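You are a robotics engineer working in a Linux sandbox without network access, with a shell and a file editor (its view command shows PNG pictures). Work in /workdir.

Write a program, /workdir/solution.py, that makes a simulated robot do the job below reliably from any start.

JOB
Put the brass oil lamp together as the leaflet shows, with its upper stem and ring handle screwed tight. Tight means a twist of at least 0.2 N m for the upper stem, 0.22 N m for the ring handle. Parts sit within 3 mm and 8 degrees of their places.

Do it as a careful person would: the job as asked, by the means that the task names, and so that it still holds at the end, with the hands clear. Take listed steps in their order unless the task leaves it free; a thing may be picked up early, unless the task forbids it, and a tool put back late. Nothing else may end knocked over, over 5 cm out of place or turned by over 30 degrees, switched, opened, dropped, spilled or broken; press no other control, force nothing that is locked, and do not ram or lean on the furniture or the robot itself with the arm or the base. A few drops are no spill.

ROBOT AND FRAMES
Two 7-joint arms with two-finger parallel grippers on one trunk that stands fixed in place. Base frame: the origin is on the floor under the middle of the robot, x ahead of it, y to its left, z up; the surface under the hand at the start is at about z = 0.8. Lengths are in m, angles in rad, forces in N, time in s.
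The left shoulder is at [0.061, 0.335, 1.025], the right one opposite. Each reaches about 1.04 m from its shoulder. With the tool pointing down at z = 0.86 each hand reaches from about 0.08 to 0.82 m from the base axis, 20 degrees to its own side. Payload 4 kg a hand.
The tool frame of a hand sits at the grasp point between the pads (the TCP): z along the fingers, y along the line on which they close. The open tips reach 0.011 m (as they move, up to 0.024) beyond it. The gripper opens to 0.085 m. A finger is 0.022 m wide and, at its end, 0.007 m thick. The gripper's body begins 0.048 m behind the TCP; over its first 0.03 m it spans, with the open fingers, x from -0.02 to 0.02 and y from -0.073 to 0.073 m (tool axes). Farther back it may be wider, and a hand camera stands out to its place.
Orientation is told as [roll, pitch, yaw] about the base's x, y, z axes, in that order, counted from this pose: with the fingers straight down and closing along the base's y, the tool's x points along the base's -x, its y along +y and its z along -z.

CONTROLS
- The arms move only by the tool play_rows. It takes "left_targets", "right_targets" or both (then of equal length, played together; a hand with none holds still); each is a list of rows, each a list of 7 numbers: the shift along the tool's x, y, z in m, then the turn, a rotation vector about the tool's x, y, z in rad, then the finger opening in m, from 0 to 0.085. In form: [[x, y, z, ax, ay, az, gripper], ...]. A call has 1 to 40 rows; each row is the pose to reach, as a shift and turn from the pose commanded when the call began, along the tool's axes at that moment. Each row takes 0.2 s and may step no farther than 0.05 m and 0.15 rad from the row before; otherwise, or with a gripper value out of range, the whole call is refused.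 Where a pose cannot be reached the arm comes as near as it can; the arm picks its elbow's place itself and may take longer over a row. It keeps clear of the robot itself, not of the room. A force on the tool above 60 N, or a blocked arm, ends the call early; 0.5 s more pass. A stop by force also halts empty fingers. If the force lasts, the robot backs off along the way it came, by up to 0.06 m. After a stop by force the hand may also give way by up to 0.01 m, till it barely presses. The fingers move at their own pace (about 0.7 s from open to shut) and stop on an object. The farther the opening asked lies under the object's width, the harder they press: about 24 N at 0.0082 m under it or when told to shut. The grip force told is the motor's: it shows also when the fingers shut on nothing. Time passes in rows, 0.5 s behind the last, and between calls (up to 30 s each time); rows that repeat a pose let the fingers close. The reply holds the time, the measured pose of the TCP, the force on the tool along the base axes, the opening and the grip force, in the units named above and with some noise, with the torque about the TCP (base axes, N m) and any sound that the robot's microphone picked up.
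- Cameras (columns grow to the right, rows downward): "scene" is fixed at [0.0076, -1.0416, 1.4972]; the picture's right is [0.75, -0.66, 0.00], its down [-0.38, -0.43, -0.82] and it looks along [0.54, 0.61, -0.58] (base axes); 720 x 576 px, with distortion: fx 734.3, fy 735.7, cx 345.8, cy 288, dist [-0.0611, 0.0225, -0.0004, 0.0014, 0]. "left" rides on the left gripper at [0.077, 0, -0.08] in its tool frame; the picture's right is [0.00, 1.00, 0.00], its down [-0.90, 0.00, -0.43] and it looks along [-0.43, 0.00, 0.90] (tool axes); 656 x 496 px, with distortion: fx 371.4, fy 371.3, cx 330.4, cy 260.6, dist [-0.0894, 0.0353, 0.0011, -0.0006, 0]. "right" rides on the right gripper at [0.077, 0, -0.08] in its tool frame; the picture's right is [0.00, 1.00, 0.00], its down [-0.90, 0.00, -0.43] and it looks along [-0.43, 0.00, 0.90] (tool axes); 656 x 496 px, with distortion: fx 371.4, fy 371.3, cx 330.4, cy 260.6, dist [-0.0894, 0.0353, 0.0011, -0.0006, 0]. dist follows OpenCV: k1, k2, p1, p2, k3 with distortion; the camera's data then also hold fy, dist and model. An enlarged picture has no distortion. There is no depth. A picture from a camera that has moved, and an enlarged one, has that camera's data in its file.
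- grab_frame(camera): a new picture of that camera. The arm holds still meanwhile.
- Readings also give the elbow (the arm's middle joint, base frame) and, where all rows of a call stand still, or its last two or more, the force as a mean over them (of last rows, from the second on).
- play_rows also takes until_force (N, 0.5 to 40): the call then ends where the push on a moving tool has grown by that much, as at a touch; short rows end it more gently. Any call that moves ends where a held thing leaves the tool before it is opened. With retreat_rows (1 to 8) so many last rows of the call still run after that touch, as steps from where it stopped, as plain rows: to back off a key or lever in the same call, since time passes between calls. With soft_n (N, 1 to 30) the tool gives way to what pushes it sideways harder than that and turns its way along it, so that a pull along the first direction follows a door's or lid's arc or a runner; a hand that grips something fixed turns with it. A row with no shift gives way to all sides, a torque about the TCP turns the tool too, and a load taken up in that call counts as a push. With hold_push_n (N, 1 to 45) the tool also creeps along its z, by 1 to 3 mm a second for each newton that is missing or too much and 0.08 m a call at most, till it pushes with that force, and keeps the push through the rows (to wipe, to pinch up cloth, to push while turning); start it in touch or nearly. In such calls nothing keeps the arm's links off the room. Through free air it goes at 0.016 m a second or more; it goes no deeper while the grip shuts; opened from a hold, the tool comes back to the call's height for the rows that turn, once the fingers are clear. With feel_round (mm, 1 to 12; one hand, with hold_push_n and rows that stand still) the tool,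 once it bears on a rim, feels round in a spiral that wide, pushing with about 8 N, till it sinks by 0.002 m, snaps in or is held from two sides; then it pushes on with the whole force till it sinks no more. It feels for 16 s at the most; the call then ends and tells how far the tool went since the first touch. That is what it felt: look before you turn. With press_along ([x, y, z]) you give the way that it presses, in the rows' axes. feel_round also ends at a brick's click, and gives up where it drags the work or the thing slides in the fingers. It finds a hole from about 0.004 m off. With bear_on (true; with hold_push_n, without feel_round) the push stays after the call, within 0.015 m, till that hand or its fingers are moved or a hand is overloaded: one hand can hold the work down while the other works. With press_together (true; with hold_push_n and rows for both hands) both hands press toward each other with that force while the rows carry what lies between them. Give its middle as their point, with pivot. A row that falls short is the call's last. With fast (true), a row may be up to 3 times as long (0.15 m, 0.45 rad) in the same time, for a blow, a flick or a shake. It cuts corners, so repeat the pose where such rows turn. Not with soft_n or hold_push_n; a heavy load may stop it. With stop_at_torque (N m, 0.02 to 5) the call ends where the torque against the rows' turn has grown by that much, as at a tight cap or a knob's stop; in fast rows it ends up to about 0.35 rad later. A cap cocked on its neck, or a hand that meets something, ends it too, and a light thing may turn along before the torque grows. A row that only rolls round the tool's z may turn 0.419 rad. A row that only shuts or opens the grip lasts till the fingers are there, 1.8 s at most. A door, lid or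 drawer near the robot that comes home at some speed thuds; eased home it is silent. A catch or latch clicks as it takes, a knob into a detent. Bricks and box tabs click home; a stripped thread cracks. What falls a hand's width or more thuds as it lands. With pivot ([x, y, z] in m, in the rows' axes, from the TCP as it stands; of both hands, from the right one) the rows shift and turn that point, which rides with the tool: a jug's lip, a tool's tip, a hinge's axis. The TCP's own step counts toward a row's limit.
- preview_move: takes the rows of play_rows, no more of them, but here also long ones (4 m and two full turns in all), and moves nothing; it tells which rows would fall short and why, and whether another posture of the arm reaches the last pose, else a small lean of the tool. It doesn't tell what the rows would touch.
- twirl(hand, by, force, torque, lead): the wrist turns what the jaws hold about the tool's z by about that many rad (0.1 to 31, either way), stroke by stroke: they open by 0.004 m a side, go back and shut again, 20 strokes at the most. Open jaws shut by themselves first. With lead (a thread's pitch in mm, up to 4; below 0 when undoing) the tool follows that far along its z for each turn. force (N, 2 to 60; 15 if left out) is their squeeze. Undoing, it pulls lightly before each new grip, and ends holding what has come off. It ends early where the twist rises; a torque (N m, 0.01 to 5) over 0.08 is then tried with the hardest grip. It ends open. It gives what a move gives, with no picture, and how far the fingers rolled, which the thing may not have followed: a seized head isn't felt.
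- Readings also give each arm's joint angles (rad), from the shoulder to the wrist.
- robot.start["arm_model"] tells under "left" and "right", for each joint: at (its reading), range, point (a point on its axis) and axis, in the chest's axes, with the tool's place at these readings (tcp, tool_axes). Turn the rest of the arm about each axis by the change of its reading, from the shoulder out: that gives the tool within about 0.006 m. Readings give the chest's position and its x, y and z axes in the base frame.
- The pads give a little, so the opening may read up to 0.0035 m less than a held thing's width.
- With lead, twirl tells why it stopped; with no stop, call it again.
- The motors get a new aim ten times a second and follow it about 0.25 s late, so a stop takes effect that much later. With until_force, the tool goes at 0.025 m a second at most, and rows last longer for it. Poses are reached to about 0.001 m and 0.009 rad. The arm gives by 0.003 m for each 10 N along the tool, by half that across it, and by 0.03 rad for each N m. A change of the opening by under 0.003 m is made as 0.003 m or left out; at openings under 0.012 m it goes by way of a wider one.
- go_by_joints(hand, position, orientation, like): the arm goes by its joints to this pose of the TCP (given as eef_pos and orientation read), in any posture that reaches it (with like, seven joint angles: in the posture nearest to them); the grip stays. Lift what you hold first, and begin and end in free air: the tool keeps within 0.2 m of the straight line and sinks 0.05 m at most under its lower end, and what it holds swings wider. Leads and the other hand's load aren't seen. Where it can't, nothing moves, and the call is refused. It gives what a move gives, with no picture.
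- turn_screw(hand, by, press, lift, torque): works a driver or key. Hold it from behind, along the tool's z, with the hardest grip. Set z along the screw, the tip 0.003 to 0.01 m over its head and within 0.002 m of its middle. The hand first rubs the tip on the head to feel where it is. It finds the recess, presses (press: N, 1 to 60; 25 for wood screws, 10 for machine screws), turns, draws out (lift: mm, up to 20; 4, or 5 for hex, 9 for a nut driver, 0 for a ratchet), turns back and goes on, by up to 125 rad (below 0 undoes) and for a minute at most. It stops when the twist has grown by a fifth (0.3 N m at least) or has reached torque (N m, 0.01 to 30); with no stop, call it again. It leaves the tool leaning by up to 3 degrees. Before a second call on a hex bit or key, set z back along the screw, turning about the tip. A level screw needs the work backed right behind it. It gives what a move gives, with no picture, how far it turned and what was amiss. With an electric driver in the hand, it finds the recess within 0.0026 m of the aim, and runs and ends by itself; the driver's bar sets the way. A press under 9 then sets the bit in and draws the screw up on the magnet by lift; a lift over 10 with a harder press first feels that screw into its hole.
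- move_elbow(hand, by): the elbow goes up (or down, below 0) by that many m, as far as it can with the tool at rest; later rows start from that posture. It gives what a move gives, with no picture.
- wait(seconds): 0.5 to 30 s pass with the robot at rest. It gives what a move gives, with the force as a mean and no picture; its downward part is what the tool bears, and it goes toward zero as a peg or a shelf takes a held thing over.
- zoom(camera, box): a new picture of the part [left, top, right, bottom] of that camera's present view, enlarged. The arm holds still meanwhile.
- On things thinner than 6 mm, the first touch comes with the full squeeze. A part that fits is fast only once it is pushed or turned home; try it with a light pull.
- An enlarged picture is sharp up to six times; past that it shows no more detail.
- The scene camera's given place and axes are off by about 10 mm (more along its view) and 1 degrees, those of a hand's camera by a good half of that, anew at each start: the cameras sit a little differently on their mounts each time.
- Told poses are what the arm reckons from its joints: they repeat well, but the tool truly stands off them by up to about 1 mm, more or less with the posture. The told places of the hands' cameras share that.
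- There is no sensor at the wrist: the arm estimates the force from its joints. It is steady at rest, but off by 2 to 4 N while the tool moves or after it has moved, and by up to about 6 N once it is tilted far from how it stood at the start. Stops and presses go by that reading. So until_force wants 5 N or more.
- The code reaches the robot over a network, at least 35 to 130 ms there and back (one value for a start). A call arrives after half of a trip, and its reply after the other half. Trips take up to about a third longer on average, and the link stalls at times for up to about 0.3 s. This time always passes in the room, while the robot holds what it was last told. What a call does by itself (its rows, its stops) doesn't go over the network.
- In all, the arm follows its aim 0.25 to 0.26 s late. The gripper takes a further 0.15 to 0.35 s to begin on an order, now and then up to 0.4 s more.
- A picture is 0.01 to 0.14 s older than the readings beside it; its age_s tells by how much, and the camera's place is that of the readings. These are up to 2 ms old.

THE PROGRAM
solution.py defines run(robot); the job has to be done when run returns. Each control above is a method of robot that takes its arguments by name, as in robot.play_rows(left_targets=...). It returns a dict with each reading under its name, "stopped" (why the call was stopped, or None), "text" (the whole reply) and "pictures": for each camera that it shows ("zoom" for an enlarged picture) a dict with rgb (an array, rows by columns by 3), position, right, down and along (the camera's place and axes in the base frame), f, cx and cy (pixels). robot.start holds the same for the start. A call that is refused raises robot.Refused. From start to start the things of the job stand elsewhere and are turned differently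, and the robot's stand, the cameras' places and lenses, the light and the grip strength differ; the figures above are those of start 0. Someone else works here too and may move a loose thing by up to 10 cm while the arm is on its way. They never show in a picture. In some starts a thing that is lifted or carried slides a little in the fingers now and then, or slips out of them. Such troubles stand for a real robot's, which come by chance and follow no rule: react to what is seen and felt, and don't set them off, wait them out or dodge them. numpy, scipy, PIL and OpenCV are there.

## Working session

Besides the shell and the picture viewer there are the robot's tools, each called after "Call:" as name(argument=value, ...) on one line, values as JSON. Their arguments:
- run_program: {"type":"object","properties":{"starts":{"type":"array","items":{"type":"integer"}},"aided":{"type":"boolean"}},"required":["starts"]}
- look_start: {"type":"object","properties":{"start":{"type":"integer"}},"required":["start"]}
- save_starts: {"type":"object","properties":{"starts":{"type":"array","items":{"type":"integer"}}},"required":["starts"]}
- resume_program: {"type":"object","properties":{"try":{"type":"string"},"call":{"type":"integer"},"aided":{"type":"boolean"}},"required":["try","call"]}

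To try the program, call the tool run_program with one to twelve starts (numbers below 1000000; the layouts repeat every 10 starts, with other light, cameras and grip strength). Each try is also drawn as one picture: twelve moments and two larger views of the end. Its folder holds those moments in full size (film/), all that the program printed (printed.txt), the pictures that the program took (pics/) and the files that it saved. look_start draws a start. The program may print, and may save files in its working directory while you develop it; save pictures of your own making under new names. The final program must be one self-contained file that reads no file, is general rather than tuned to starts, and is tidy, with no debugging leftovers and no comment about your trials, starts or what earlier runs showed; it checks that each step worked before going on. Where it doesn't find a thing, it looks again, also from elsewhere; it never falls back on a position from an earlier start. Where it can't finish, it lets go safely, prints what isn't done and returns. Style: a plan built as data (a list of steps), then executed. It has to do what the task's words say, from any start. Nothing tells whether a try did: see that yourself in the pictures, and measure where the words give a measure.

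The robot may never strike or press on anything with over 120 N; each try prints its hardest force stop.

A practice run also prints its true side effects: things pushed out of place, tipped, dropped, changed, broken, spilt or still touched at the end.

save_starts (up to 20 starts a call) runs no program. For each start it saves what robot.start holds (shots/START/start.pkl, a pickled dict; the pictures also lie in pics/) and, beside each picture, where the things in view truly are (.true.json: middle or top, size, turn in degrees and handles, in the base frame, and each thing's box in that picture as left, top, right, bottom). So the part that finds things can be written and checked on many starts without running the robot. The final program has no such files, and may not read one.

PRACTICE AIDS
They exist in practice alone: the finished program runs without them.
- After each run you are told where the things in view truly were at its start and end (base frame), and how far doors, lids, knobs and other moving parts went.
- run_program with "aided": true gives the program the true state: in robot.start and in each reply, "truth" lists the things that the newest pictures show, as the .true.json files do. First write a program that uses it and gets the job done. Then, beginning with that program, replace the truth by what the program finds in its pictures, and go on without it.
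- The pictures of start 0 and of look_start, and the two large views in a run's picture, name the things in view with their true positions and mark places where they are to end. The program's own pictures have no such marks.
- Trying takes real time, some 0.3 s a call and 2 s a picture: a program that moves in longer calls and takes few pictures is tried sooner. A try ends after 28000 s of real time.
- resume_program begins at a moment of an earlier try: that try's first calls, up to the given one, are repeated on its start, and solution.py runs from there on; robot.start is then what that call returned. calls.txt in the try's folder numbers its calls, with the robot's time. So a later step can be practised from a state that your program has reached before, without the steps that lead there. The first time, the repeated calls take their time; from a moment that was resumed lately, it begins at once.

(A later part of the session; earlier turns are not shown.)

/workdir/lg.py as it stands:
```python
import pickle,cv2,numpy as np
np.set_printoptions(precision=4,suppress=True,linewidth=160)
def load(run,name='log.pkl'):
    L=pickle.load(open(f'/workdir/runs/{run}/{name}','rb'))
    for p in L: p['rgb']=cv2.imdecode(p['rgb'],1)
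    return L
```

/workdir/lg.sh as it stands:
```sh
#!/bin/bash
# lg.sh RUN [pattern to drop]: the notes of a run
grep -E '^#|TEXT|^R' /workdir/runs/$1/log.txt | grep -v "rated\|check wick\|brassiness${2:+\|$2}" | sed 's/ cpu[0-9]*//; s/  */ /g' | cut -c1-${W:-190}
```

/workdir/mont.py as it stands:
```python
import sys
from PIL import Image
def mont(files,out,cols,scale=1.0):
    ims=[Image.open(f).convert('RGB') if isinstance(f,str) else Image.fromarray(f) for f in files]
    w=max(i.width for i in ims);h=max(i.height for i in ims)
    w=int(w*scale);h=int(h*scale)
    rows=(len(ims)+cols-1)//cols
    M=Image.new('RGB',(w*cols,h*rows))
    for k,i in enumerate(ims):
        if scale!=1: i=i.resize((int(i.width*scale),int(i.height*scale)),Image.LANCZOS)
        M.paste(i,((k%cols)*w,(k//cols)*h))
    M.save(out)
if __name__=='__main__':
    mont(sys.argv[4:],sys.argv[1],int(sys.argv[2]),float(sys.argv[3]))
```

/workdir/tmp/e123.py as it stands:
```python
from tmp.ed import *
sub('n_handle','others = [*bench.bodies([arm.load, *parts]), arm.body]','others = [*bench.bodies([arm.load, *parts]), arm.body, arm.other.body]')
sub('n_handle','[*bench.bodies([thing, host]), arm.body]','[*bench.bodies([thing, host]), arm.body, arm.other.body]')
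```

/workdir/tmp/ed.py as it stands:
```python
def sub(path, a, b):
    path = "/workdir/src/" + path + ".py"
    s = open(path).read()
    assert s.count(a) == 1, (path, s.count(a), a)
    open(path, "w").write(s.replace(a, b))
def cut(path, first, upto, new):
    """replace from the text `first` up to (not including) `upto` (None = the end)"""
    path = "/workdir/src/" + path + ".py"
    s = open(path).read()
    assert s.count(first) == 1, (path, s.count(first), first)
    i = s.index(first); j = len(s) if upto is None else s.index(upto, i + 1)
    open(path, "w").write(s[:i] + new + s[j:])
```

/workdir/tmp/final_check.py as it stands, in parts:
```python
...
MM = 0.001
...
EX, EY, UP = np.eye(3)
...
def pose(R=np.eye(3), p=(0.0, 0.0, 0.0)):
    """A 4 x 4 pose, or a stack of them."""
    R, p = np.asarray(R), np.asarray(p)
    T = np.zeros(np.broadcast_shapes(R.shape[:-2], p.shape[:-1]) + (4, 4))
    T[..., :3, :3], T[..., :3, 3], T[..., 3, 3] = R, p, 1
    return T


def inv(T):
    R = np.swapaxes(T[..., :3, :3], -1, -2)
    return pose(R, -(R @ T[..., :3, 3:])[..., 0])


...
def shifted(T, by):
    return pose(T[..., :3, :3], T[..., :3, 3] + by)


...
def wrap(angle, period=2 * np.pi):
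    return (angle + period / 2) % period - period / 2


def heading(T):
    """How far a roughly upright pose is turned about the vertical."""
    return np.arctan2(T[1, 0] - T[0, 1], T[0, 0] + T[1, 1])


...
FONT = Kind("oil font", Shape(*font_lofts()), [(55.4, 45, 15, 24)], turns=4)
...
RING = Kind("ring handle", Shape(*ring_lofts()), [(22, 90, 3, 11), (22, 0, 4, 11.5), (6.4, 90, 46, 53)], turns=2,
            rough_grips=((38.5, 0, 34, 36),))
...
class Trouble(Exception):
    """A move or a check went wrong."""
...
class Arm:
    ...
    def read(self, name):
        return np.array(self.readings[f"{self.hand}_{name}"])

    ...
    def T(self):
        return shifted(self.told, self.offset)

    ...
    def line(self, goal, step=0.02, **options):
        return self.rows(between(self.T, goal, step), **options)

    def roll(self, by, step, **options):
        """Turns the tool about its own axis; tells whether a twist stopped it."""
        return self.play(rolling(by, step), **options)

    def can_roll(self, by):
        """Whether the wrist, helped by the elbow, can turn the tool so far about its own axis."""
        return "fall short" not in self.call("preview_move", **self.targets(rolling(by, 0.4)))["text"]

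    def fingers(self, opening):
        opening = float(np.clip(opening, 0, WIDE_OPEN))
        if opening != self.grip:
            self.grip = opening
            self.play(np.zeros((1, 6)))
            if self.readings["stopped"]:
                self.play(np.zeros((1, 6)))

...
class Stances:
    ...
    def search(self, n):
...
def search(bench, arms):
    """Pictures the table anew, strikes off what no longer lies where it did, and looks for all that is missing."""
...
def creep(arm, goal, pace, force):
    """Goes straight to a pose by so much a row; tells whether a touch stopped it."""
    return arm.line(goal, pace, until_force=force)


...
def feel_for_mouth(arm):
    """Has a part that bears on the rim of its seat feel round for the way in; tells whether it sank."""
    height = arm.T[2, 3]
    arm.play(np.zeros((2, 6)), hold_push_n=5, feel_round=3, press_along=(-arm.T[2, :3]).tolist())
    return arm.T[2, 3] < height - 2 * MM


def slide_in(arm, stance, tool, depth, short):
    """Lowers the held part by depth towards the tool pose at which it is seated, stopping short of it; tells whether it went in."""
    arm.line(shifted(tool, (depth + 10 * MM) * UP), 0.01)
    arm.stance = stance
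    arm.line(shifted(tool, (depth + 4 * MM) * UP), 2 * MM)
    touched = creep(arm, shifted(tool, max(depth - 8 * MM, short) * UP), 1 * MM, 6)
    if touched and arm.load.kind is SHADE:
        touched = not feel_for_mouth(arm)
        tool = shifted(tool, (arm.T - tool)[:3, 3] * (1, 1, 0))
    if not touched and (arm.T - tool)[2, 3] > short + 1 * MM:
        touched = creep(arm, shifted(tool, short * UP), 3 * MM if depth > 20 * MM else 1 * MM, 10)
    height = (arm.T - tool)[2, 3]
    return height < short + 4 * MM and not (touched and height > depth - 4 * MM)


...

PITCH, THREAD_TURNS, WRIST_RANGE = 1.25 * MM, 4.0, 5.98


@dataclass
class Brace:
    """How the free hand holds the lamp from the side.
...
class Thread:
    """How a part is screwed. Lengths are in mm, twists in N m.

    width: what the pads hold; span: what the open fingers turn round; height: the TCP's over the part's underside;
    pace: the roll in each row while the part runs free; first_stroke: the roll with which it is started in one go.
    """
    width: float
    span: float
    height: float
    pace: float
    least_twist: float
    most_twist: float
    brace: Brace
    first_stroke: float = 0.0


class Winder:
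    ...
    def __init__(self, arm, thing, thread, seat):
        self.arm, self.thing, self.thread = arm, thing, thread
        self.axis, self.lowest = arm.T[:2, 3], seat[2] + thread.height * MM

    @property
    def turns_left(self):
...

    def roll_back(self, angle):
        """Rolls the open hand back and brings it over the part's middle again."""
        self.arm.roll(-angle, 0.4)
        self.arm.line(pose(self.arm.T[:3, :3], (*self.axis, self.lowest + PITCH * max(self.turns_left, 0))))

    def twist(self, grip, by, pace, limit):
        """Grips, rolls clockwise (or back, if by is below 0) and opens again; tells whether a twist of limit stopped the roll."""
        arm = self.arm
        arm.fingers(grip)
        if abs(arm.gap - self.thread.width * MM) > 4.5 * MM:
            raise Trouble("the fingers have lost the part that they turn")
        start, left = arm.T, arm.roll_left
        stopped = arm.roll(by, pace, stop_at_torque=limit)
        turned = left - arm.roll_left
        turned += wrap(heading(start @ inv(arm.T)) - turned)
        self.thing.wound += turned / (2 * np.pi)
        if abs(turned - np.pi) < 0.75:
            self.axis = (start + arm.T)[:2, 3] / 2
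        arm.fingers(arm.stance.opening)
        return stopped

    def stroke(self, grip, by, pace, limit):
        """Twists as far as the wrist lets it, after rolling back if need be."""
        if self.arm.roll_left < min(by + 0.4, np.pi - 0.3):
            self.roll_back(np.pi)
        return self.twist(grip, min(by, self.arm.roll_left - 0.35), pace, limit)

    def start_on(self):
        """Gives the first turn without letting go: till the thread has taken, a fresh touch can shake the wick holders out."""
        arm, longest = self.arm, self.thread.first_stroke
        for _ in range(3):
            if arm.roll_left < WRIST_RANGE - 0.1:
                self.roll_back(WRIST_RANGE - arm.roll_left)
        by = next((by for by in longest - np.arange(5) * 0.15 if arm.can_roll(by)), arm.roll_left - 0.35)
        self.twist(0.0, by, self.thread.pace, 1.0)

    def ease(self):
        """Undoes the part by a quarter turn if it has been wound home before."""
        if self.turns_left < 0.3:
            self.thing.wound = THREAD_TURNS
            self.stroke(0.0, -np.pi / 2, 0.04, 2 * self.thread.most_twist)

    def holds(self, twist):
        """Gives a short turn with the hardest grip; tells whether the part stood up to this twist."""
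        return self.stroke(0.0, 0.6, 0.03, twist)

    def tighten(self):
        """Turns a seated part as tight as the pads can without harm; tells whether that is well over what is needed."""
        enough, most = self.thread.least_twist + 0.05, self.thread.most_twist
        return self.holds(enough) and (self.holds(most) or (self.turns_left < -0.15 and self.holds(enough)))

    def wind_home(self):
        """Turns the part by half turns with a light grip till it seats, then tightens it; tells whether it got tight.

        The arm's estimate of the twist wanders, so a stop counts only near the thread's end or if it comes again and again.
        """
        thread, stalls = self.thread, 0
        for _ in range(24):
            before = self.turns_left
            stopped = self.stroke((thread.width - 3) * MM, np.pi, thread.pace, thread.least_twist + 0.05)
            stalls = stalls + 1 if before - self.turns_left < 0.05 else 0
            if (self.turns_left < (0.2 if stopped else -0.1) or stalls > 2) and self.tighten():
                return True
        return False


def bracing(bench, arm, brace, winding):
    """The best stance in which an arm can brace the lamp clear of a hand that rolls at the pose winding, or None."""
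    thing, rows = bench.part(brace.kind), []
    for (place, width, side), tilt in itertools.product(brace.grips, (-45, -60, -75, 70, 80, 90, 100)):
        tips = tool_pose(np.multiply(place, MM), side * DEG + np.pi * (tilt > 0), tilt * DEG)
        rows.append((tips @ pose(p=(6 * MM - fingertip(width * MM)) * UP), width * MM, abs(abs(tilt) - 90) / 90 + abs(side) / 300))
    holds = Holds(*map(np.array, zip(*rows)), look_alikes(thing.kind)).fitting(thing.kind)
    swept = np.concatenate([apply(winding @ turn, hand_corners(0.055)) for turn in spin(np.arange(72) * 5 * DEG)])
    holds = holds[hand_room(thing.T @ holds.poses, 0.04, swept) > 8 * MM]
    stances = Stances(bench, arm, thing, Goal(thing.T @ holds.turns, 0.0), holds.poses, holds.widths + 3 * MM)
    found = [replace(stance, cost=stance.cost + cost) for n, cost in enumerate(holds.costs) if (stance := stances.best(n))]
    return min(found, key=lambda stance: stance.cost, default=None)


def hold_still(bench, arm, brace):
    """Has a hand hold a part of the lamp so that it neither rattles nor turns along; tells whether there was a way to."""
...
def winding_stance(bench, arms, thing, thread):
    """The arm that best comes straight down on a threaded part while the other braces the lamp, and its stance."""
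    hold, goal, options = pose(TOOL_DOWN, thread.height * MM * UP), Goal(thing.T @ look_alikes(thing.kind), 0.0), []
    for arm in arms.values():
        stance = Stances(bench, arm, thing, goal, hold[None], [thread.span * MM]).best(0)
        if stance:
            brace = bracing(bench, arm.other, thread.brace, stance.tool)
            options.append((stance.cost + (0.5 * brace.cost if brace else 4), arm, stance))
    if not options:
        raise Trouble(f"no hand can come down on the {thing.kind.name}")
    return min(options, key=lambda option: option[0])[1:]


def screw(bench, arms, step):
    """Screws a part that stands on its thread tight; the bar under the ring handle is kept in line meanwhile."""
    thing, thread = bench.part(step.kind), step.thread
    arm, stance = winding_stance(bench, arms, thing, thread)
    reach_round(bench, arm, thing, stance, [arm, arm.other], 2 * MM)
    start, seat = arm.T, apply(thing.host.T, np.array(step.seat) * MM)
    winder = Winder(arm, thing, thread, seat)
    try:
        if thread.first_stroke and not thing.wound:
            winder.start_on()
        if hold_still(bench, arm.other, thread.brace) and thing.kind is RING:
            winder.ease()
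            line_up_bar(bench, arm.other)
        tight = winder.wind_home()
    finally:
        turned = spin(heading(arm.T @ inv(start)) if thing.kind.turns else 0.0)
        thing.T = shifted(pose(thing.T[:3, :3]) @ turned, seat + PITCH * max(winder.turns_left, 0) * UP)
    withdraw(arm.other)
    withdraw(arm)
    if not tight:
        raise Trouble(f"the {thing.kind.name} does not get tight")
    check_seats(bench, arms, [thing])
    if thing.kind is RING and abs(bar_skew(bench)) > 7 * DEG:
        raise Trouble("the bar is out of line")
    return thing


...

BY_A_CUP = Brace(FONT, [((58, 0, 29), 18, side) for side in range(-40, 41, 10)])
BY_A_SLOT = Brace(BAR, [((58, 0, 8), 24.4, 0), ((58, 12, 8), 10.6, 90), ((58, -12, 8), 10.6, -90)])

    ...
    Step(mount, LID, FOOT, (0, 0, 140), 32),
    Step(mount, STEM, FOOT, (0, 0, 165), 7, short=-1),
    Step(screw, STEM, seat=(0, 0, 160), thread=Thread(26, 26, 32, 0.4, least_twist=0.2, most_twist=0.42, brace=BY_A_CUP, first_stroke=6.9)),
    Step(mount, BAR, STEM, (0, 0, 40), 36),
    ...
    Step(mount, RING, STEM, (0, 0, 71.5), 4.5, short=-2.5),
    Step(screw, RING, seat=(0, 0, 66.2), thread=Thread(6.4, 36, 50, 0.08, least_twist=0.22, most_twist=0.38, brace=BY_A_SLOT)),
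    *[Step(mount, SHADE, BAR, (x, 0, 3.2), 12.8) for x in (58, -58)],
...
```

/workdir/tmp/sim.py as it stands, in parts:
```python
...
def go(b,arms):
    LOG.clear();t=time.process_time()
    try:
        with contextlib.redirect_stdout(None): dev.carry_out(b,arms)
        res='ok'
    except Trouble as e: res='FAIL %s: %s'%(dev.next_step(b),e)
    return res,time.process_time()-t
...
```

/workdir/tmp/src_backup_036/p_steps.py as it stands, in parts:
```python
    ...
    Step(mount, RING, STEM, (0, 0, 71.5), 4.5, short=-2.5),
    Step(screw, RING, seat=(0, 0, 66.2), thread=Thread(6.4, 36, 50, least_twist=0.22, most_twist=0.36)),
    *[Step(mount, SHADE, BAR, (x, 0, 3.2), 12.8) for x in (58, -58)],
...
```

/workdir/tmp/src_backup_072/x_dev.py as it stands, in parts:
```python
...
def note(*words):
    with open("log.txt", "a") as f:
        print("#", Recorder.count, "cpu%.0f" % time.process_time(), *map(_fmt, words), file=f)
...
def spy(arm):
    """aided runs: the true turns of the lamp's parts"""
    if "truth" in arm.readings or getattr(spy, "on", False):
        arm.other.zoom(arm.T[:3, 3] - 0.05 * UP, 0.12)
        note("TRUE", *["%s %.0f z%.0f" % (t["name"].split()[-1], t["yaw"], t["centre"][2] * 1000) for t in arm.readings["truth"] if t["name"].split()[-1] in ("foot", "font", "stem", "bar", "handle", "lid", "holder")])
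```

```bash
cd /workdir && cat tmp/ed.py && cat > tmp/e124.py <<'E'
from tmp.ed import *
sub('n_handle', '''    if not touched and (arm.T - tool)[2, 3] > short + 1 * MM:
        touched = creep(arm, shifted(tool, short * UP), 3 * MM if depth > 20 * MM else 1 * MM, 10)
''', '''    if not touched and (rest := (arm.T - tool)[2, 3] - short) > 1 * MM:
        touched = creep(arm, shifted(arm.T, -rest * UP), 3 * MM if depth > 20 * MM else 1 * MM, 10)
''')
sub('n_handle', '''        touched = not feel_for_mouth(arm)
        tool = shifted(tool, (arm.T - tool)[:3, 3] * (1, 1, 0))
''', '''        touched = not feel_for_mouth(arm)
''')
sub('n_handle', '''    pace: the roll in each row while the part runs free; first_stroke: the roll with which it is started in one go.
''', '''    brace: how the other hand helps; spun: whether the part is round, so that it can be run down in long strokes.
''')
sub('n_handle', '''    pace: float
    least_twist: float
    most_twist: float
    brace: Brace
    first_stroke: float = 0.0
''', '''    least_twist: float
    most_twist: float
    brace: Brace = None
    spun: bool = False
''')
sub('n_handle', '''PITCH, THREAD_TURNS, WRIST_RANGE = 1.25 * MM, 4.0, 5.98
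''', '''PITCH, THREAD_TURNS, WRIST_RANGE = 1.25 * MM, 4.0, 5.98
BRISK, STEADY, SLOW = 0.4, 0.08, 0.03  # rolls in a row
''')
cut('n_handle', '    def roll_back(self, angle):', '    def ease(self):', '''    def roll_back(self, angle):
        """Rolls the open hand back and brings it over the part's middle again."""
        self.arm.roll(-angle, BRISK)
        self.arm.line(pose(self.arm.T[:3, :3], (*self.axis, self.lowest + PITCH * max(self.turns_left, 0))))

    def twist(self, grip, *rolls):
        """Grips, makes each roll (angle clockwise, pace, limit of the twist) and opens again; tells whether a twist stopped it."""
        arm = self.arm
        arm.fingers(grip)
        if abs(arm.gap - self.thread.width * MM) > 4.5 * MM:
            raise Trouble("the fingers have lost the part that they turn")
        start, left = arm.T, arm.roll_left
        stopped = any(arm.roll(by, pace, stop_at_torque=limit) for by, pace, limit in rolls if by)
        turned = left - arm.roll_left
        turned += wrap(heading(start @ inv(arm.T)) - turned)
        self.thing.wound += turned / (2 * np.pi)
        if abs(turned - np.pi) < 0.75:
            self.axis = (start + arm.T)[:2, 3] / 2
        moment, gap, force, z = arm.read("moment")[2], arm.gap, arm.read("finger_force"), arm.T[2, 3]  # dev
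        arm.fingers(arm.stance.opening)
        note("wring", rolls, stopped, turned, "twist", moment - arm.read("moment")[2], self.axis / MM, (z - self.lowest) / MM, "wound", self.thing.wound, gap / MM, force)  # dev
        spy(arm)  # dev
        return stopped

    def stroke(self, grip, by, pace, limit):
        """Twists as far as the wrist lets it, after rolling back if need be."""
        if self.arm.roll_left < min(by + 0.4, np.pi - 0.3):
            self.roll_back(np.pi)
        return self.twist(grip, (min(by, self.arm.roll_left - 0.35), pace, limit))

    def wind_up_wrist(self):
        """Rolls the open hand back to the end of the wrist's range; gives how far it can then roll in one go."""
        arm = self.arm
        for _ in range(3):
            if arm.roll_left < WRIST_RANGE - 0.1:
                self.roll_back(WRIST_RANGE - arm.roll_left)
        return next((by for by in np.arange(6.9, 6.2, -0.15) if arm.can_roll(by)), arm.roll_left - 0.35)

    def run_down(self):
        """Turns the part to its seat with as few fresh grips as can be, since each one can shake the wick holders out."""
        for _ in range(6):
            if self.turns_left < 0.05:
                break
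            most = self.wind_up_wrist()
            free = np.clip(2 * np.pi * (self.turns_left - 0.2), 0, most)
            if self.twist(0.0, (free, BRISK, 1.0), (min(most - free, np.pi), STEADY, self.firm)):
                return True
        return False

''')
sub('n_handle', '''        self.axis, self.lowest = arm.T[:2, 3], seat[2] + thread.height * MM
''', '''        self.axis, self.lowest = arm.T[:2, 3], seat[2] + thread.height * MM
        self.firm = thread.least_twist + 0.05
''')
sub('n_handle', '''self.stroke(0.0, -np.pi / 2, 0.04, 2 * self.thread.most_twist)''', '''self.stroke(0.0, -np.pi / 2, 0.5 * STEADY, 2 * self.thread.most_twist)''')
sub('n_handle', '''return self.stroke(0.0, 0.6, 0.03, twist)''', '''return self.stroke(0.0, 0.6, SLOW, twist)''')
sub('n_handle', '''        enough, most = self.thread.least_twist + 0.05, self.thread.most_twist
        return self.holds(enough) and (self.holds(most) or (self.turns_left < -0.15 and self.holds(enough)))
''', '''        return self.holds(self.firm) and (self.holds(self.thread.most_twist) or (self.turns_left < -0.15 and self.holds(self.firm)))
''')
cut('n_handle', '    def wind_home(self):', 'def bracing(', '''    def wind_home(self):
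        """Turns the part till it seats, by half turns with a light grip unless it can be spun, and tightens it; tells whether it got tight.

        The arm's estimate of the twist wanders, so a stop counts only near the thread's end or if it comes again and again.
        """
        stopped, stalls = self.thread.spun and self.run_down(), 0
        for _ in range(24):
            if (self.turns_left < (0.2 if stopped else -0.1) or stalls > 2) and self.tighten():
                return True
            before = self.turns_left
            stopped = self.stroke((self.thread.width - 3) * MM, np.pi, STEADY, self.firm)
            stalls = stalls + 1 if before - self.turns_left < 0.05 else 0
        return False


''')
sub('p_steps', '''            brace = bracing(bench, arm.other, thread.brace, stance.tool)
''', '''            brace = thread.brace and bracing(bench, arm.other, thread.brace, stance.tool)
''')
sub('p_steps', '''        if thread.first_stroke and not thing.wound:
            winder.start_on()
        if hold_still(bench, arm.other, thread.brace) and thing.kind is RING:
''', '''        if thread.brace and hold_still(bench, arm.other, thread.brace):
''')
sub('p_steps', '''BY_A_CUP = Brace(FONT, [((58, 0, 29), 18, side) for side in range(-40, 41, 10)])
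''', '')
sub('p_steps', '''(0, 0, 165), 7, short=-1),''', '''(0, 0, 165), 7, short=0),''')
sub('p_steps', '''Thread(26, 26, 32, 0.4, least_twist=0.2, most_twist=0.42, brace=BY_A_CUP, first_stroke=6.9)''', '''Thread(26, 26, 32, least_twist=0.2, most_twist=0.42, spun=True)''')
sub('p_steps', '''Thread(6.4, 36, 50, 0.08, least_twist''', '''Thread(6.4, 36, 50, least_twist''')
E
python3 -m tmp.e124 && grep -n "start_on\|wind_home" -r src tmp/sim.py; ls runs/071_start109; cat runs/071_start109/printed.txt | head; ./lg.sh 071_start109 | sed -n '/ 6[45][0-9] /,/ 776 /p' | cut -c1-220 | head -50
```

```text
def sub(path, a, b):
    path = "/workdir/src/" + path + ".py"
    s = open(path).read()
    assert s.count(a) == 1, (path, s.count(a), a)
    open(path, "w").write(s.replace(a, b))
def cut(path, first, upto, new):
    """replace from the text `first` up to (not including) `upto` (None = the end)"""
    path = "/workdir/src/" + path + ".py"
    s = open(path).read()
    assert s.count(first) == 1, (path, s.count(first), first)
    i = s.index(first); j = len(s) if upto is None else s.index(upto, i + 1)
    open(path, "w").write(s[:i] + new + s[j:])
src/p_steps.py:211:        tight = winder.wind_home()
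src/n_handle.py:418:    def wind_home(self):
tmp/sim.py:21:real_start=dev.Winder.start_on
tmp/sim.py:25:dev.Winder.start_on=fake_start
tmp/sim.py:31:dev.check_seats=lambda *a:None;dev.checkpoint=lambda *a:None;dev.spy=lambda a:None;dev.Winder.wind_home=fake_home
calls.txt
film
film.png
log.txt
pics
printed.txt
solution.py
state_0187_survey.pkl
state_0203_s0.pkl
state_0230_s1.pkl
state_0254_s2.pkl
state_0278_s3.pkl
state_0303_s4.pkl
state_0327_s5.pkl
state_0350_s6.pkl
state_0373_s7.pkl
state_0396_s8.pkl
state_0421_s9.pkl
state_0448_s10.pkl
state_0526_s11.pkl
state_0595_s12.pkl
state_0662_trouble.pkl
state_0776_trouble.pkl
state_0843_trouble.pkl
state_0937_trouble.pkl
state_1007_trouble.pkl
state_1095_trouble.pkl
state_1162_trouble.pkl
views.pkl
Setback (mount the fluted collar): the fluted collar slipped out of the fingers
Setback (mount the fluted collar): the fluted collar is not to be seen
Setback (mount the fluted collar): the fluted collar is not to be seen
Setback (mount the fluted collar): the fluted collar is not to be seen
Setback (mount the fluted collar): the fluted collar is not to be seen
Setback (mount the fluted collar): the fluted collar is not to be seen
Setback (mount the fluted collar): the fluted collar is not to be seen
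Gave up: the fluted collar is not to be seen. Not done: mount the fluted collar; mount the ring handle; screw the ring handle; mount the lamp shade; mount the lamp shade; finish.
# 652 plan fluted collar 8 1 right 1.42 w29 | tilt 35 az -102 camz 0.57 open 47 c 0.41 | tilt 65 az 105 camz 0.91 open 47 c 0.55
# 657 pick fluted collar right [0.77] [179.] [-0.27 0.07 0.01] 0.59
# 660 gripped 28.10 29.00 35.8
# 662 SETBACK mount the fluted collar the fluted collar slipped out of the fingers
# 662 CHECKPOINT trouble
# 704 sites 2 (fluted collar)
# 715 sites 2 (fluted collar)
# 738 sites 2 (fluted collar)
# 758 sites 2 (fluted collar)
# 776 SETBACK mount the fluted collar the fluted collar is not to be seen
```

```bash
cd /workdir && python3 - <<'E'
import re
s=open('tmp/sim.py').read()
print(s)
E
grep -l '"sight"\|'"'sight'" tmp/*.py; cat dev.py; for r in runs/07[12]_start* runs/05[01]_start*; do grep -h "cpu[0-9]* sight" $r/log.txt | sed "s|^|${r:5} |"; done | python3 -c "
import sys,re
rows=[]
for l in sys.stdin:
    m=re.search(r'sight ([a-z ]+) \[(.*?)\] \[(.*?)\] \[(.*?)\]',l)
    s=[float(x) for x in m.group(2).split()]
    rows.append((min(s) if s[0]==s[0] and s[1]==s[1] else -1,l.split()[0],l.split()[2],m.group(1),s,m.group(3),m.group(4)))
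print(len(rows))
for r in sorted(rows)[:45]: print(*r[1:])
"
```

```text
"""planner-only run of the whole plan with perfect sight"""
from dev import *
import dev
from tmp.fake import FakeRobot
class Sim(FakeRobot):
    width=0.0
    def play_rows(self,**k):
        h='left' if 'left_targets' in k else 'right'
        r=super().play_rows(**k)
        r[h+'_finger_gap']=max(r[h+'_finger_gap'],self.width if r[h+'_finger_gap']<1e-6 else 0)
        r[h+'_finger_force']=30;r[h+'_moment']=np.zeros(3);r[h+'_force']=np.zeros(3)
        return r
def fake_fit(guesses,*a,**k):
    for g in guesses: g.shown=g.borne=np.array([0.1])
    return np.zeros((3,3))
def fake_home(self):
    self.arm.robot.width=self.thread.width*MM
    for _ in range(2): self.stroke(0.0,np.pi,0.08,0.3)
    self.thing.wound=4.0
    return True
real_start=dev.Winder.start_on
def fake_start(self):
    self.arm.robot.width=self.thread.width*MM
    return real_start(self)
dev.Winder.start_on=fake_start
real_pick=dev.pick
def fake_pick(bench,transfer):
    transfer.arm.robot.width=transfer.width
    return real_pick(bench,transfer)
dev.fit=fake_fit;dev.pick=fake_pick;dev.zoom_on=lambda *a,**k:None;dev.fingers_in=lambda v:[];dev.sight=lambda *a:0.0
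dev.check_seats=lambda *a:None;dev.checkpoint=lambda *a:None;dev.spy=lambda a:None;dev.Winder.wind_home=fake_home
dev.find_again=lambda *a:None;dev.Arm.zoom=lambda *a:None
LOG=[]
def lognote(*w):
    if w[0] in ('plan','SETBACK','screw','spot','aside','slots','steady','glide','come down'): LOG.append(' '.join(map(dev._fmt,w)))
dev.note=lognote
def load(L):
    b,arms=restore('tmp/benches/state_0000_%d.pkl'%L,None)
    if b.missing:
        for t in truth(L):
            if KIND[t['name']] in b.missing:
                b.add(truth_thing(t));b.clutter=b.clutter[cKDTree(apply(b.things[-1].T,b.things[-1].kind.shape.cloud(.004))).query(b.clutter)[0]>.025]
    return ready(b,arms)
def ready(b,arms):
    for k,v in Bench().__dict__.items(): b.__dict__.setdefault(k,v)
    for a in arms.values(): a.offset=np.zeros(3)
    sim=Sim(arms)
    b.clutter=b.clutter[b.clutter[:,0]>np.polyval(b.edge,b.clutter[:,1])]
    for a in arms.values(): a.readings.update(sim.put(a,a.q))
    return b,arms
def go(b,arms):
    LOG.clear();t=time.process_time()
    try:
        with contextlib.redirect_stdout(None): dev.carry_out(b,arms)
        res='ok'
    except Trouble as e: res='FAIL %s: %s'%(dev.next_step(b),e)
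    return res,time.process_time()-t
if __name__=='__main__':
    dev.checkpoint=lambda name,st: dev._P(open("tmp/benches/state_0000_%d%s.pkl"%(L,name),"wb")).dump(st)
    dev.Recorder=Sim;Sim.count=0
    for L in map(int,sys.argv[1]):
        b,arms=load(L);res,t=go(b,arms)
        plans=[l for l in LOG if l.startswith('plan')]
        print(L,res,'cpu %.0f'%t,'calls',arms['left'].robot.n,'plans',len(plans),'setbacks',sum(l.startswith('SETB') for l in LOG),flush=True)
        if sys.argv[2:]: print('\n'.join('   '+l for l in LOG if any(p in l for p in sys.argv[2].split('|'))))

tmp/d2.py
tmp/m2.py
tmp/mk_data.py
tmp/t31.py
tmp/t32.py
tmp/t54.py
tmp/t55.py
tmp/t56.py
tmp/t57.py
tmp/t58.py
tmp/t59.py
tmp/t63.py
tmp/t73.py
"""dev helpers: loads src modules into one namespace"""
import glob,os,sys,pickle,time,json
sys.path.insert(0,'/workdir')
for _f in sorted(glob.glob('/workdir/src/[a-x]_*.py')):
    exec(compile(open(_f).read(),_f,'exec'),globals())
def keep(v,*a,**k): return v
VERBOSE=True
def note(*w):
    if VERBOSE: print(*map(_fmt,w))
from mont import mont
from lg import load
def overlay(v,bodies,others=(),crop=None,up=1,gamma=0.75,flip=False,col=None):
    im=(255*(v.rgb/255.)**gamma).astype(np.uint8)
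    if up!=1: im=cv2.resize(im,None,fx=up,fy=up,interpolation=cv2.INTER_CUBIC)
    allp=[]
    for i,(s,T) in enumerate(bodies):
        at,n,l,o=visible_edges(v,s,T,[*others,*[b for j,b in enumerate(bodies) if j!=i],*fingers_in(v)],most=3000)
        uv=(v.project(at)[0]+.5)*up-.5; allp.append(uv)
        for p,k,nn in zip(uv,o,n):
            t=np.array([nn[1],-nn[0]])*1.5
            cv2.line(im,tuple(((p-t)*16).astype(int).tolist()),tuple(((p+t)*16).astype(int).tolist()),col or ((255,0,255) if k else (0,255,255)),1,cv2.LINE_AA,4)
    if crop is not None and len(np.concatenate(allp)):
        P=np.concatenate(allp);a=np.maximum(P.min(0)-crop,0).astype(int);b=(P.max(0)+crop).astype(int);im=im[a[1]:b[1],a[0]:b[0]]
    return np.ascontiguousarray(im[::-1,::-1] if flip else im)
def views(run,name='views.pkl'):
    out=[];f=open(f'/workdir/runs/{run}/{name}','rb')
    while True:
        try: tag,d,more=pickle.load(f)
        except EOFError: return out
        v=View.__new__(View);v.__dict__.update(d);v.rgb=cv2.imdecode(d['rgb'],1);v._layers=None;v.tag=tag;v.more=more;out.append(v)
KIND={k.name:k for k in KINDS}
def truth(start):
    d={}
    for c in ('scene','left','right'):
        for t in json.load(open(f'/workdir/shots/{start%10}/pics/000_{c}.true.json'))['things']: d[(t['name'],tuple(t['centre']))]=t
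    return [t for t in d.values() if t['name'] in KIND]
def truth_thing(t):
    k=KIND[t['name']];R=rot(UP*t['yaw']*DEG)
    return Thing(k,pose(R,np.array(t['centre'])-R@k.shape.middle))
def state(run,name):
    f=sorted(glob.glob(f'/workdir/runs/{run}/state_*_{name}.pkl'))[0]
    return restore(f,None)
def survey_views(run):
    b,arms=state(run,'survey')[:2]
    for a in arms.values(): a.gain=np.ones(3,np.float32)
    V=[arms[v.hand].correct(v) for v in views(run) if v.tag=='survey']
    for a in arms.values(): balance(a,V[::2],b.table)
    return b,arms,[arms[v.hand].correct(v) for v in V]
SURVEYS=['011_start10','011_start11','011_start12','011_start13','010_start4','010_start5','011_start16','011_start17','012_start18','012_start19']
def start_of(run): return int(run.split('start')[1])
CLOSE=['013_start2%d'%i for i in range(5)]+['014_start2%d'%i for i in range(5,10)]
794
051_start94 527 fluted collar [0.82, nan]  1.01 -0.1  -0.37 -0.39 -0.94 -0.16
072_start111 570 fluted collar [0.78, nan]  0.78 -0.05 -1.8  -0.09 -0.3   0.18
072_start114 836 lamp shade [0.64, 0.15] -0.69  0.53 -0.13 0.19 0.1  0.17
071_start103 1870 oil font [0.16, 0.2]  0.09 -0.38  0.32 0.43 0.86 1.05
072_start114 833 lamp shade [0.54, 0.17] -0.13 -0.38 -1.05 -0.29 -1.78 -0.73
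071_start107 911 lamp shade [0.45, 0.19]  0.47 -0.05 -1.7   0.03 -5.14  0.69
071_start108 529 fluted collar [0.47, 0.19]  2.18 -0.1   1.66 0.2  6.09 0.22
072_start117 801 ring handle [0.42, 0.53] -1.38  0.2   3.05 0.54 3.87 1.54
071_start103 1712 wick holder [0.46, 0.77] -0.23 -0.12  7.92   0.06 -17.53   0.27
072_start112 563 wick holder [0.46, 0.63] -0.35  0.22 -0.31 -0.07  0.46  0.  
072_start117 830 ring handle [0.46, 0.67]  0.04 -0.11  3.56 -0.66 -1.19 -0.22
051_start92 291 oil font [0.71, 0.47] 0.   0.43 0.84 -0.59 -0.39  0.12
051_start93 772 ring handle [0.47, 0.52] -0.49 -0.14  0.68  0.99 -2.33  1.78
051_start92 299 oil font [0.7, 0.49] -0.4   0.26  0.15 0.51 0.02 0.12
051_start95 273 oil font [0.63, 0.49] -0.41 -0.1  -0.43 0.17 0.14 0.58
071_start106 204 drip pan [0.7, 0.49]  1.05  0.76 -0.28  0.31 -0.2   0.5 
050_start86 206 drip pan [0.74, 0.5]  0.9   0.95 -0.    0.06 -0.75  0.28
050_start87 331 wick holder [0.5, 0.81] 0.45 0.08 1.07 0.28 0.49 0.18
051_start93 250 oil font [0.66, 0.5] -2.04 -0.05  0.67 -0.23  3.23 -0.16
051_start96 222 drip pan [0.74, 0.5] 1.05 0.58 0.1  -0.02 -0.57  0.06
071_start107 302 drip pan [0.64, 0.5] -0.38  0.01  0.07  0.56 -1.1   0.06
071_start107 349 oil font [0.67, 0.5] -1.44  0.08  1.97 -0.01  2.82  0.04
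071_start108 614 fluted collar [0.5, 0.75]  0.33  0.1  -0.44 0.49 1.12 0.36
072_start118 206 drip pan [0.5, 0.55] -0.17 -0.16  0.66 -0.03 -0.42 -0.05
072_start118 332 wick holder [0.84, 0.5] -0.59  0.21 -0.06 -0.49  0.9  -0.11
051_start93 253 oil font [0.67, 0.51]  0.13  0.47 -0.19 -0.05 -0.06  0.06
051_start96 213 drip pan [0.74, 0.51]  1.03  0.03 -1.17  0.11 -0.81 -0.14
051_start98 489 upper stem [0.51, 0.69]  0.83 -0.01  0.56 -0.46 -0.54 -0.53
071_start102 329 oil font [0.54, 0.51] -0.42  0.3   0.55 -0.2   0.35 -0.11
072_start110 364 oil font [0.67, 0.51] -0.18 -0.26  0.85 -0.26 -0.13 -0.08
072_start117 833 ring handle [0.51, 0.7] -1.01 -0.55  0.51 -0.36  0.57  0.74
050_start85 355 oil font [0.64, 0.52] -0.79  0.52 -0.29 -0.37  0.07 -0.25
050_start89 254 oil font [0.62, 0.52]  0.02  0.49 -0.17  0.21 -0.48  0.22
051_start95 342 wick holder [0.72, 0.52] -0.32  0.51 -0.23 -0.02 -0.91  0.07
051_start96 270 oil font [0.61, 0.52] -2.06  0.14  0.62 -0.09  4.35 -0.06
051_start96 275 oil font [0.63, 0.52]  0.34 -0.37  0.03 -0.15 -0.22 -0.09
051_start97 357 drip pan [0.74, 0.52] -0.24  0.4   0.75  0.34 -0.27  0.3 
071_start107 352 oil font [0.66, 0.52]  0.   -0.01  0.01  0.02 -0.02  0.01
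072_start111 359 wick holder [0.52, 0.7] -0.19  0.24  0.52 -0.04  0.21  0.05
072_start113 261 oil font [0.64, 0.52] -0.02  0.28  0.46  0.07 -0.15 -0.02
050_start88 276 drip pan [0.66, 0.53]  0.03  0.02 -0.47  0.8  -0.94  0.41
051_start92 242 drip pan [0.67, 0.53]  0.81  1.05 -0.75  0.3  -0.55  0.5 
051_start93 203 drip pan [0.67, 0.53]  0.92  0.21 -0.27  0.16 -1.04 -0.08
051_start93 783 ring handle [0.53, 0.54] 0.31 0.34 0.44 0.7  0.53 0.83
051_start93 791 ring handle [0.57, 0.53] 0.17 0.53 0.34  0.27 -0.57  0.62
```

```bash
cd /workdir && sed -i 's/^real_start=dev.Winder.start_on$//; /^def fake_start/,/^dev.Winder.start_on/d' tmp/sim.py && python3 - <<'E'
s=open('/workdir/tmp/sim.py').read()
s=s.replace("    for _ in range(2): self.stroke","    if self.thread.spun: self.wind_up_wrist();self.twist(0.0,(5.0,0.4,1.0))\n    for _ in range(2): self.stroke")
open('/workdir/tmp/sim.py','w').write(s)
E
cat tmp/t73.py | head -40; O=1 python3 -m tmp.v 072_start114 sight 780 840 4 0.6; cp tmp/o.png tmp/o1.png;  O=1 python3 -m tmp.v 071_start107 sight 880 915 4 0.6;  ./lg.sh 072_start114 | sed -n '/# 77[0-9] /,/# 853 /p' | cut -c1-200
```

```text
from dev import *
import collections
def metas(run):
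    f=open(f'/workdir/runs/{run}/views.pkl','rb')
    while True:
        try: tag,d,more=pickle.load(f)
        except EOFError: return
        yield tag,d,more
out=collections.defaultdict(list)
for r in sorted(glob.glob('runs/049_start*')+glob.glob('runs/050_start*')):
    run=os.path.basename(r);last=None;fresh=False
    for tag,d,m in metas(run):
        if tag=='close': fresh=True
        if tag=='sight' and fresh:
            fresh=False
            k=KIND[m['kind']];G=inv(m['T'])@m['tool'];best=0
            for w,c,lo,hi in k.grips:
                if abs(w*MM-d['gap'])>4.5*MM: continue
                for F in look_alikes(k,1):
                    x,y,z=apply(inv(F@G),np.outer(np.linspace(lo,hi,5)*MM,UP)).T
                    best=max(best,on_pad(x,z-fingertip(w*MM)).max()/MM)
            out[k.name].append((round(float(best),1),run[-2:]))
for k,v in out.items(): print(k,len(v),sorted(v)[:9])
# 770 wring 3.14 0.27 True 0.43 twist 0.02 [573.09 -88.89] -0.18 wound 4.07 6.50 29.7
# 773 wring 0.60 0.27 True 0.02 twist -0.02 [573.09 -88.89] -0.18 wound 4.07 6.50 31.9
# 776 wring 0.60 0.38 True 0.03 twist -0.05 [573.09 -88.89] -0.18 wound 4.07 6.50 31.4
# 781 slid [-0.23 -0.04 -0. ]
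# 781 check oil font [0.53 0.62] [356. 326.] [-0.09 -0.04 -0.14] [ 0. 0. -0.29]
# 781 check upper stem [0.73 0.6 ] [199. 109.] [ 0.22 -0. -0.22] [-0. -0. 0.]
# 781 check shade bar [0.67 0.36] [404. 405.] [-0.31 0.17 0.86] [0. 0. 0.71]
# 781 check ring handle [0.72 0.6 ] [ 49. 173.] [-0.61 -0.17 0.25] [-0.29 0.4 1.06]
# 781 skew 1.00
# 781 CHECKPOINT s15
# 781 plan lamp shade 2 1 right 0.51 w2/m9.1 | tilt 35 az 90 camz 0.57 open 20 c 0.30 | tilt 35 az 62 camz 0.57 open 20 c 0.17
# 788 pick lamp shade right [0.67] [147.] [ 0.34 -0.58 0. ] -0.03
# 791 gripped 2.00 2.00 25.7
# 792 come down True
# 797 line up [ 0.07 -0.56 0. ] [ 1.64 0.56 -2.54] (0.65 0.90 0.55 0.65 0.81 0.63)
# 797 sight lamp shade [0.89 0.85] [-4.32 -0.63 3.25] [-0.24 2.78 0.05] lamp [0.27 0.83] [ 73. 172.] [0.06 0.25 0.23] -1.48
# 797 SETBACK mount the lamp shade the lamp shade has slid in the fingers
# 797 CHECKPOINT trouble
# 798 come down True
# 803 line up [ 0.25 -0.32 -0. ] [ 1.96 0.71 -1.88] (0.67 0.95 0.54 0.64 0.84 0.62)
# 803 sight lamp shade [0.86 0.88] [-0.17 0.28 -0.66] [ 0.12 0.13 -0.01] lamp [0.3 0.83] [ 69. 173.] [-0.14 0.17 -0.07] -0.04
# 806 line up [-0.36 0.65 -0. ] [ 1.2 0.13 -1.08] (0.58 0.99 0.61 0.52 0.72 0.61)
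# 806 sight lamp shade [0.86 0.91] [ 0.29 -0.21 2.4 ] [ 0.18 0.06 -0. ] lamp [0.7 0.83] [277. 208.] [ 0.15 2.26 -0.68] 0.05
# 809 line up [-0. -1.07 -0. ] [ 1. 0.06 -0.38] (0.45 0.98 0.63 0.73 0.44 0.55)
# 809 sight lamp shade [0.85 0.9 ] [-0.2 -0.02 0.06] [0.04 0.1 0.02] lamp [0.72 0.82] [276. 213.] [-0. 1.03 -0.16] 0.07
# 811 over [ 0.92 0.16 -0.15]
# 812 entry False [-0.28 0.06 -7.25]
# 813 slide False [-0.18 0.26 1.95]
# 818 slid [ 0.26 -1.28 -0. ]
# 818 check oil font [0.59 0.5 ] [484. 201.] [ 0.16 -0.42 -0.01] [-0. -0. 0.23]
# 818 check upper stem [0.82 0.5 ] [185. 95.] [-0.37 -0.14 0.35] [-0. 0. 0.]
# 818 check shade bar [0.7 0.56] [353. 373.] [ 0.65 0.81 -0.91] [-0. -0. -0.22]
# 818 check lamp shade [0.85 0.59] [199. 148.] [-0.05 0.65 0.85] [ 0.24 -0.09 -0.04]
# 818 CHECKPOINT s16
# 818 plan lamp shade 2 1 right 0.72 w2/m10.0 | tilt 15 az 89 camz 0.26 open 20 c 0.43 | tilt 15 az 61 camz 0.26 open 20 c 0.17
# 822 pick lamp shade right [0.6] [143.] [ 0.09 -0.23 0.01] 0.33
# 825 gripped 2.00 2.00 25.6
# 826 come down True
# 833 line up [-0.32 -0.42 0. ] [ 0.28 0.6 -0.21] (0.80 0.91 0.59 0.71 0.62 0.73)
# 833 poor sight [0.51 0.17] [0.69 0.76]
# 833 sight lamp shade [0.54 0.17] [-0.13 -0.38 -1.05] [-0.29 -1.78 -0.73] lamp [0.71 0.76] [340. 362.] [0.18 1.47 0.89] 0.01
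# 836 line up [-0.31 -1.6 -0. ] [0.43 0.71 0.07] (0.76 0.88 0.53 0.71 0.68 0.73)
# 836 poor sight [0.62 0.15] [0.72 0.75]
# 836 sight lamp shade [0.64 0.15] [-0.69 0.53 -0.13] [0.19 0.1 0.17] lamp [0.72 0.76] [363. 368.] [ 0.15 1.36 -0.36] -0.01
# 838 over [ 0.13 -0.08 0.31]
# 839 entry False [-0.47 0.22 -7.59]
# 840 slide False [0.33 0.32 1.21]
 TEXT heard: thud
# 845 slid [-0.15 -0.03 0. ]
# 845 check oil font [0.6 0.58] [495. 401.] [-0.21 -0.18 0.57] [-0. -0. -0.09]
# 845 check upper stem [0.83 0.48] [184. 102.] [ 0.04 -0.12 0.1 ] [-0. 0. 0.]
# 845 check shade bar [0.75 0.56] [334. 350.] [ 0.19 0.51 -0.31] [-0. -0. 0.03]
# 845 check lamp shade [0.85 0.84] [199. 187.] [-0.6 0.52 0.39] [-0.28 -0.26 0.16]
# 845 check lamp shade [0.21 0.27] [188. 143.] [-0.21 -0.29 0.22] [-0.27 0.97 -1.07]
# 853 slid [-0.05 -0.62 0. ]
```

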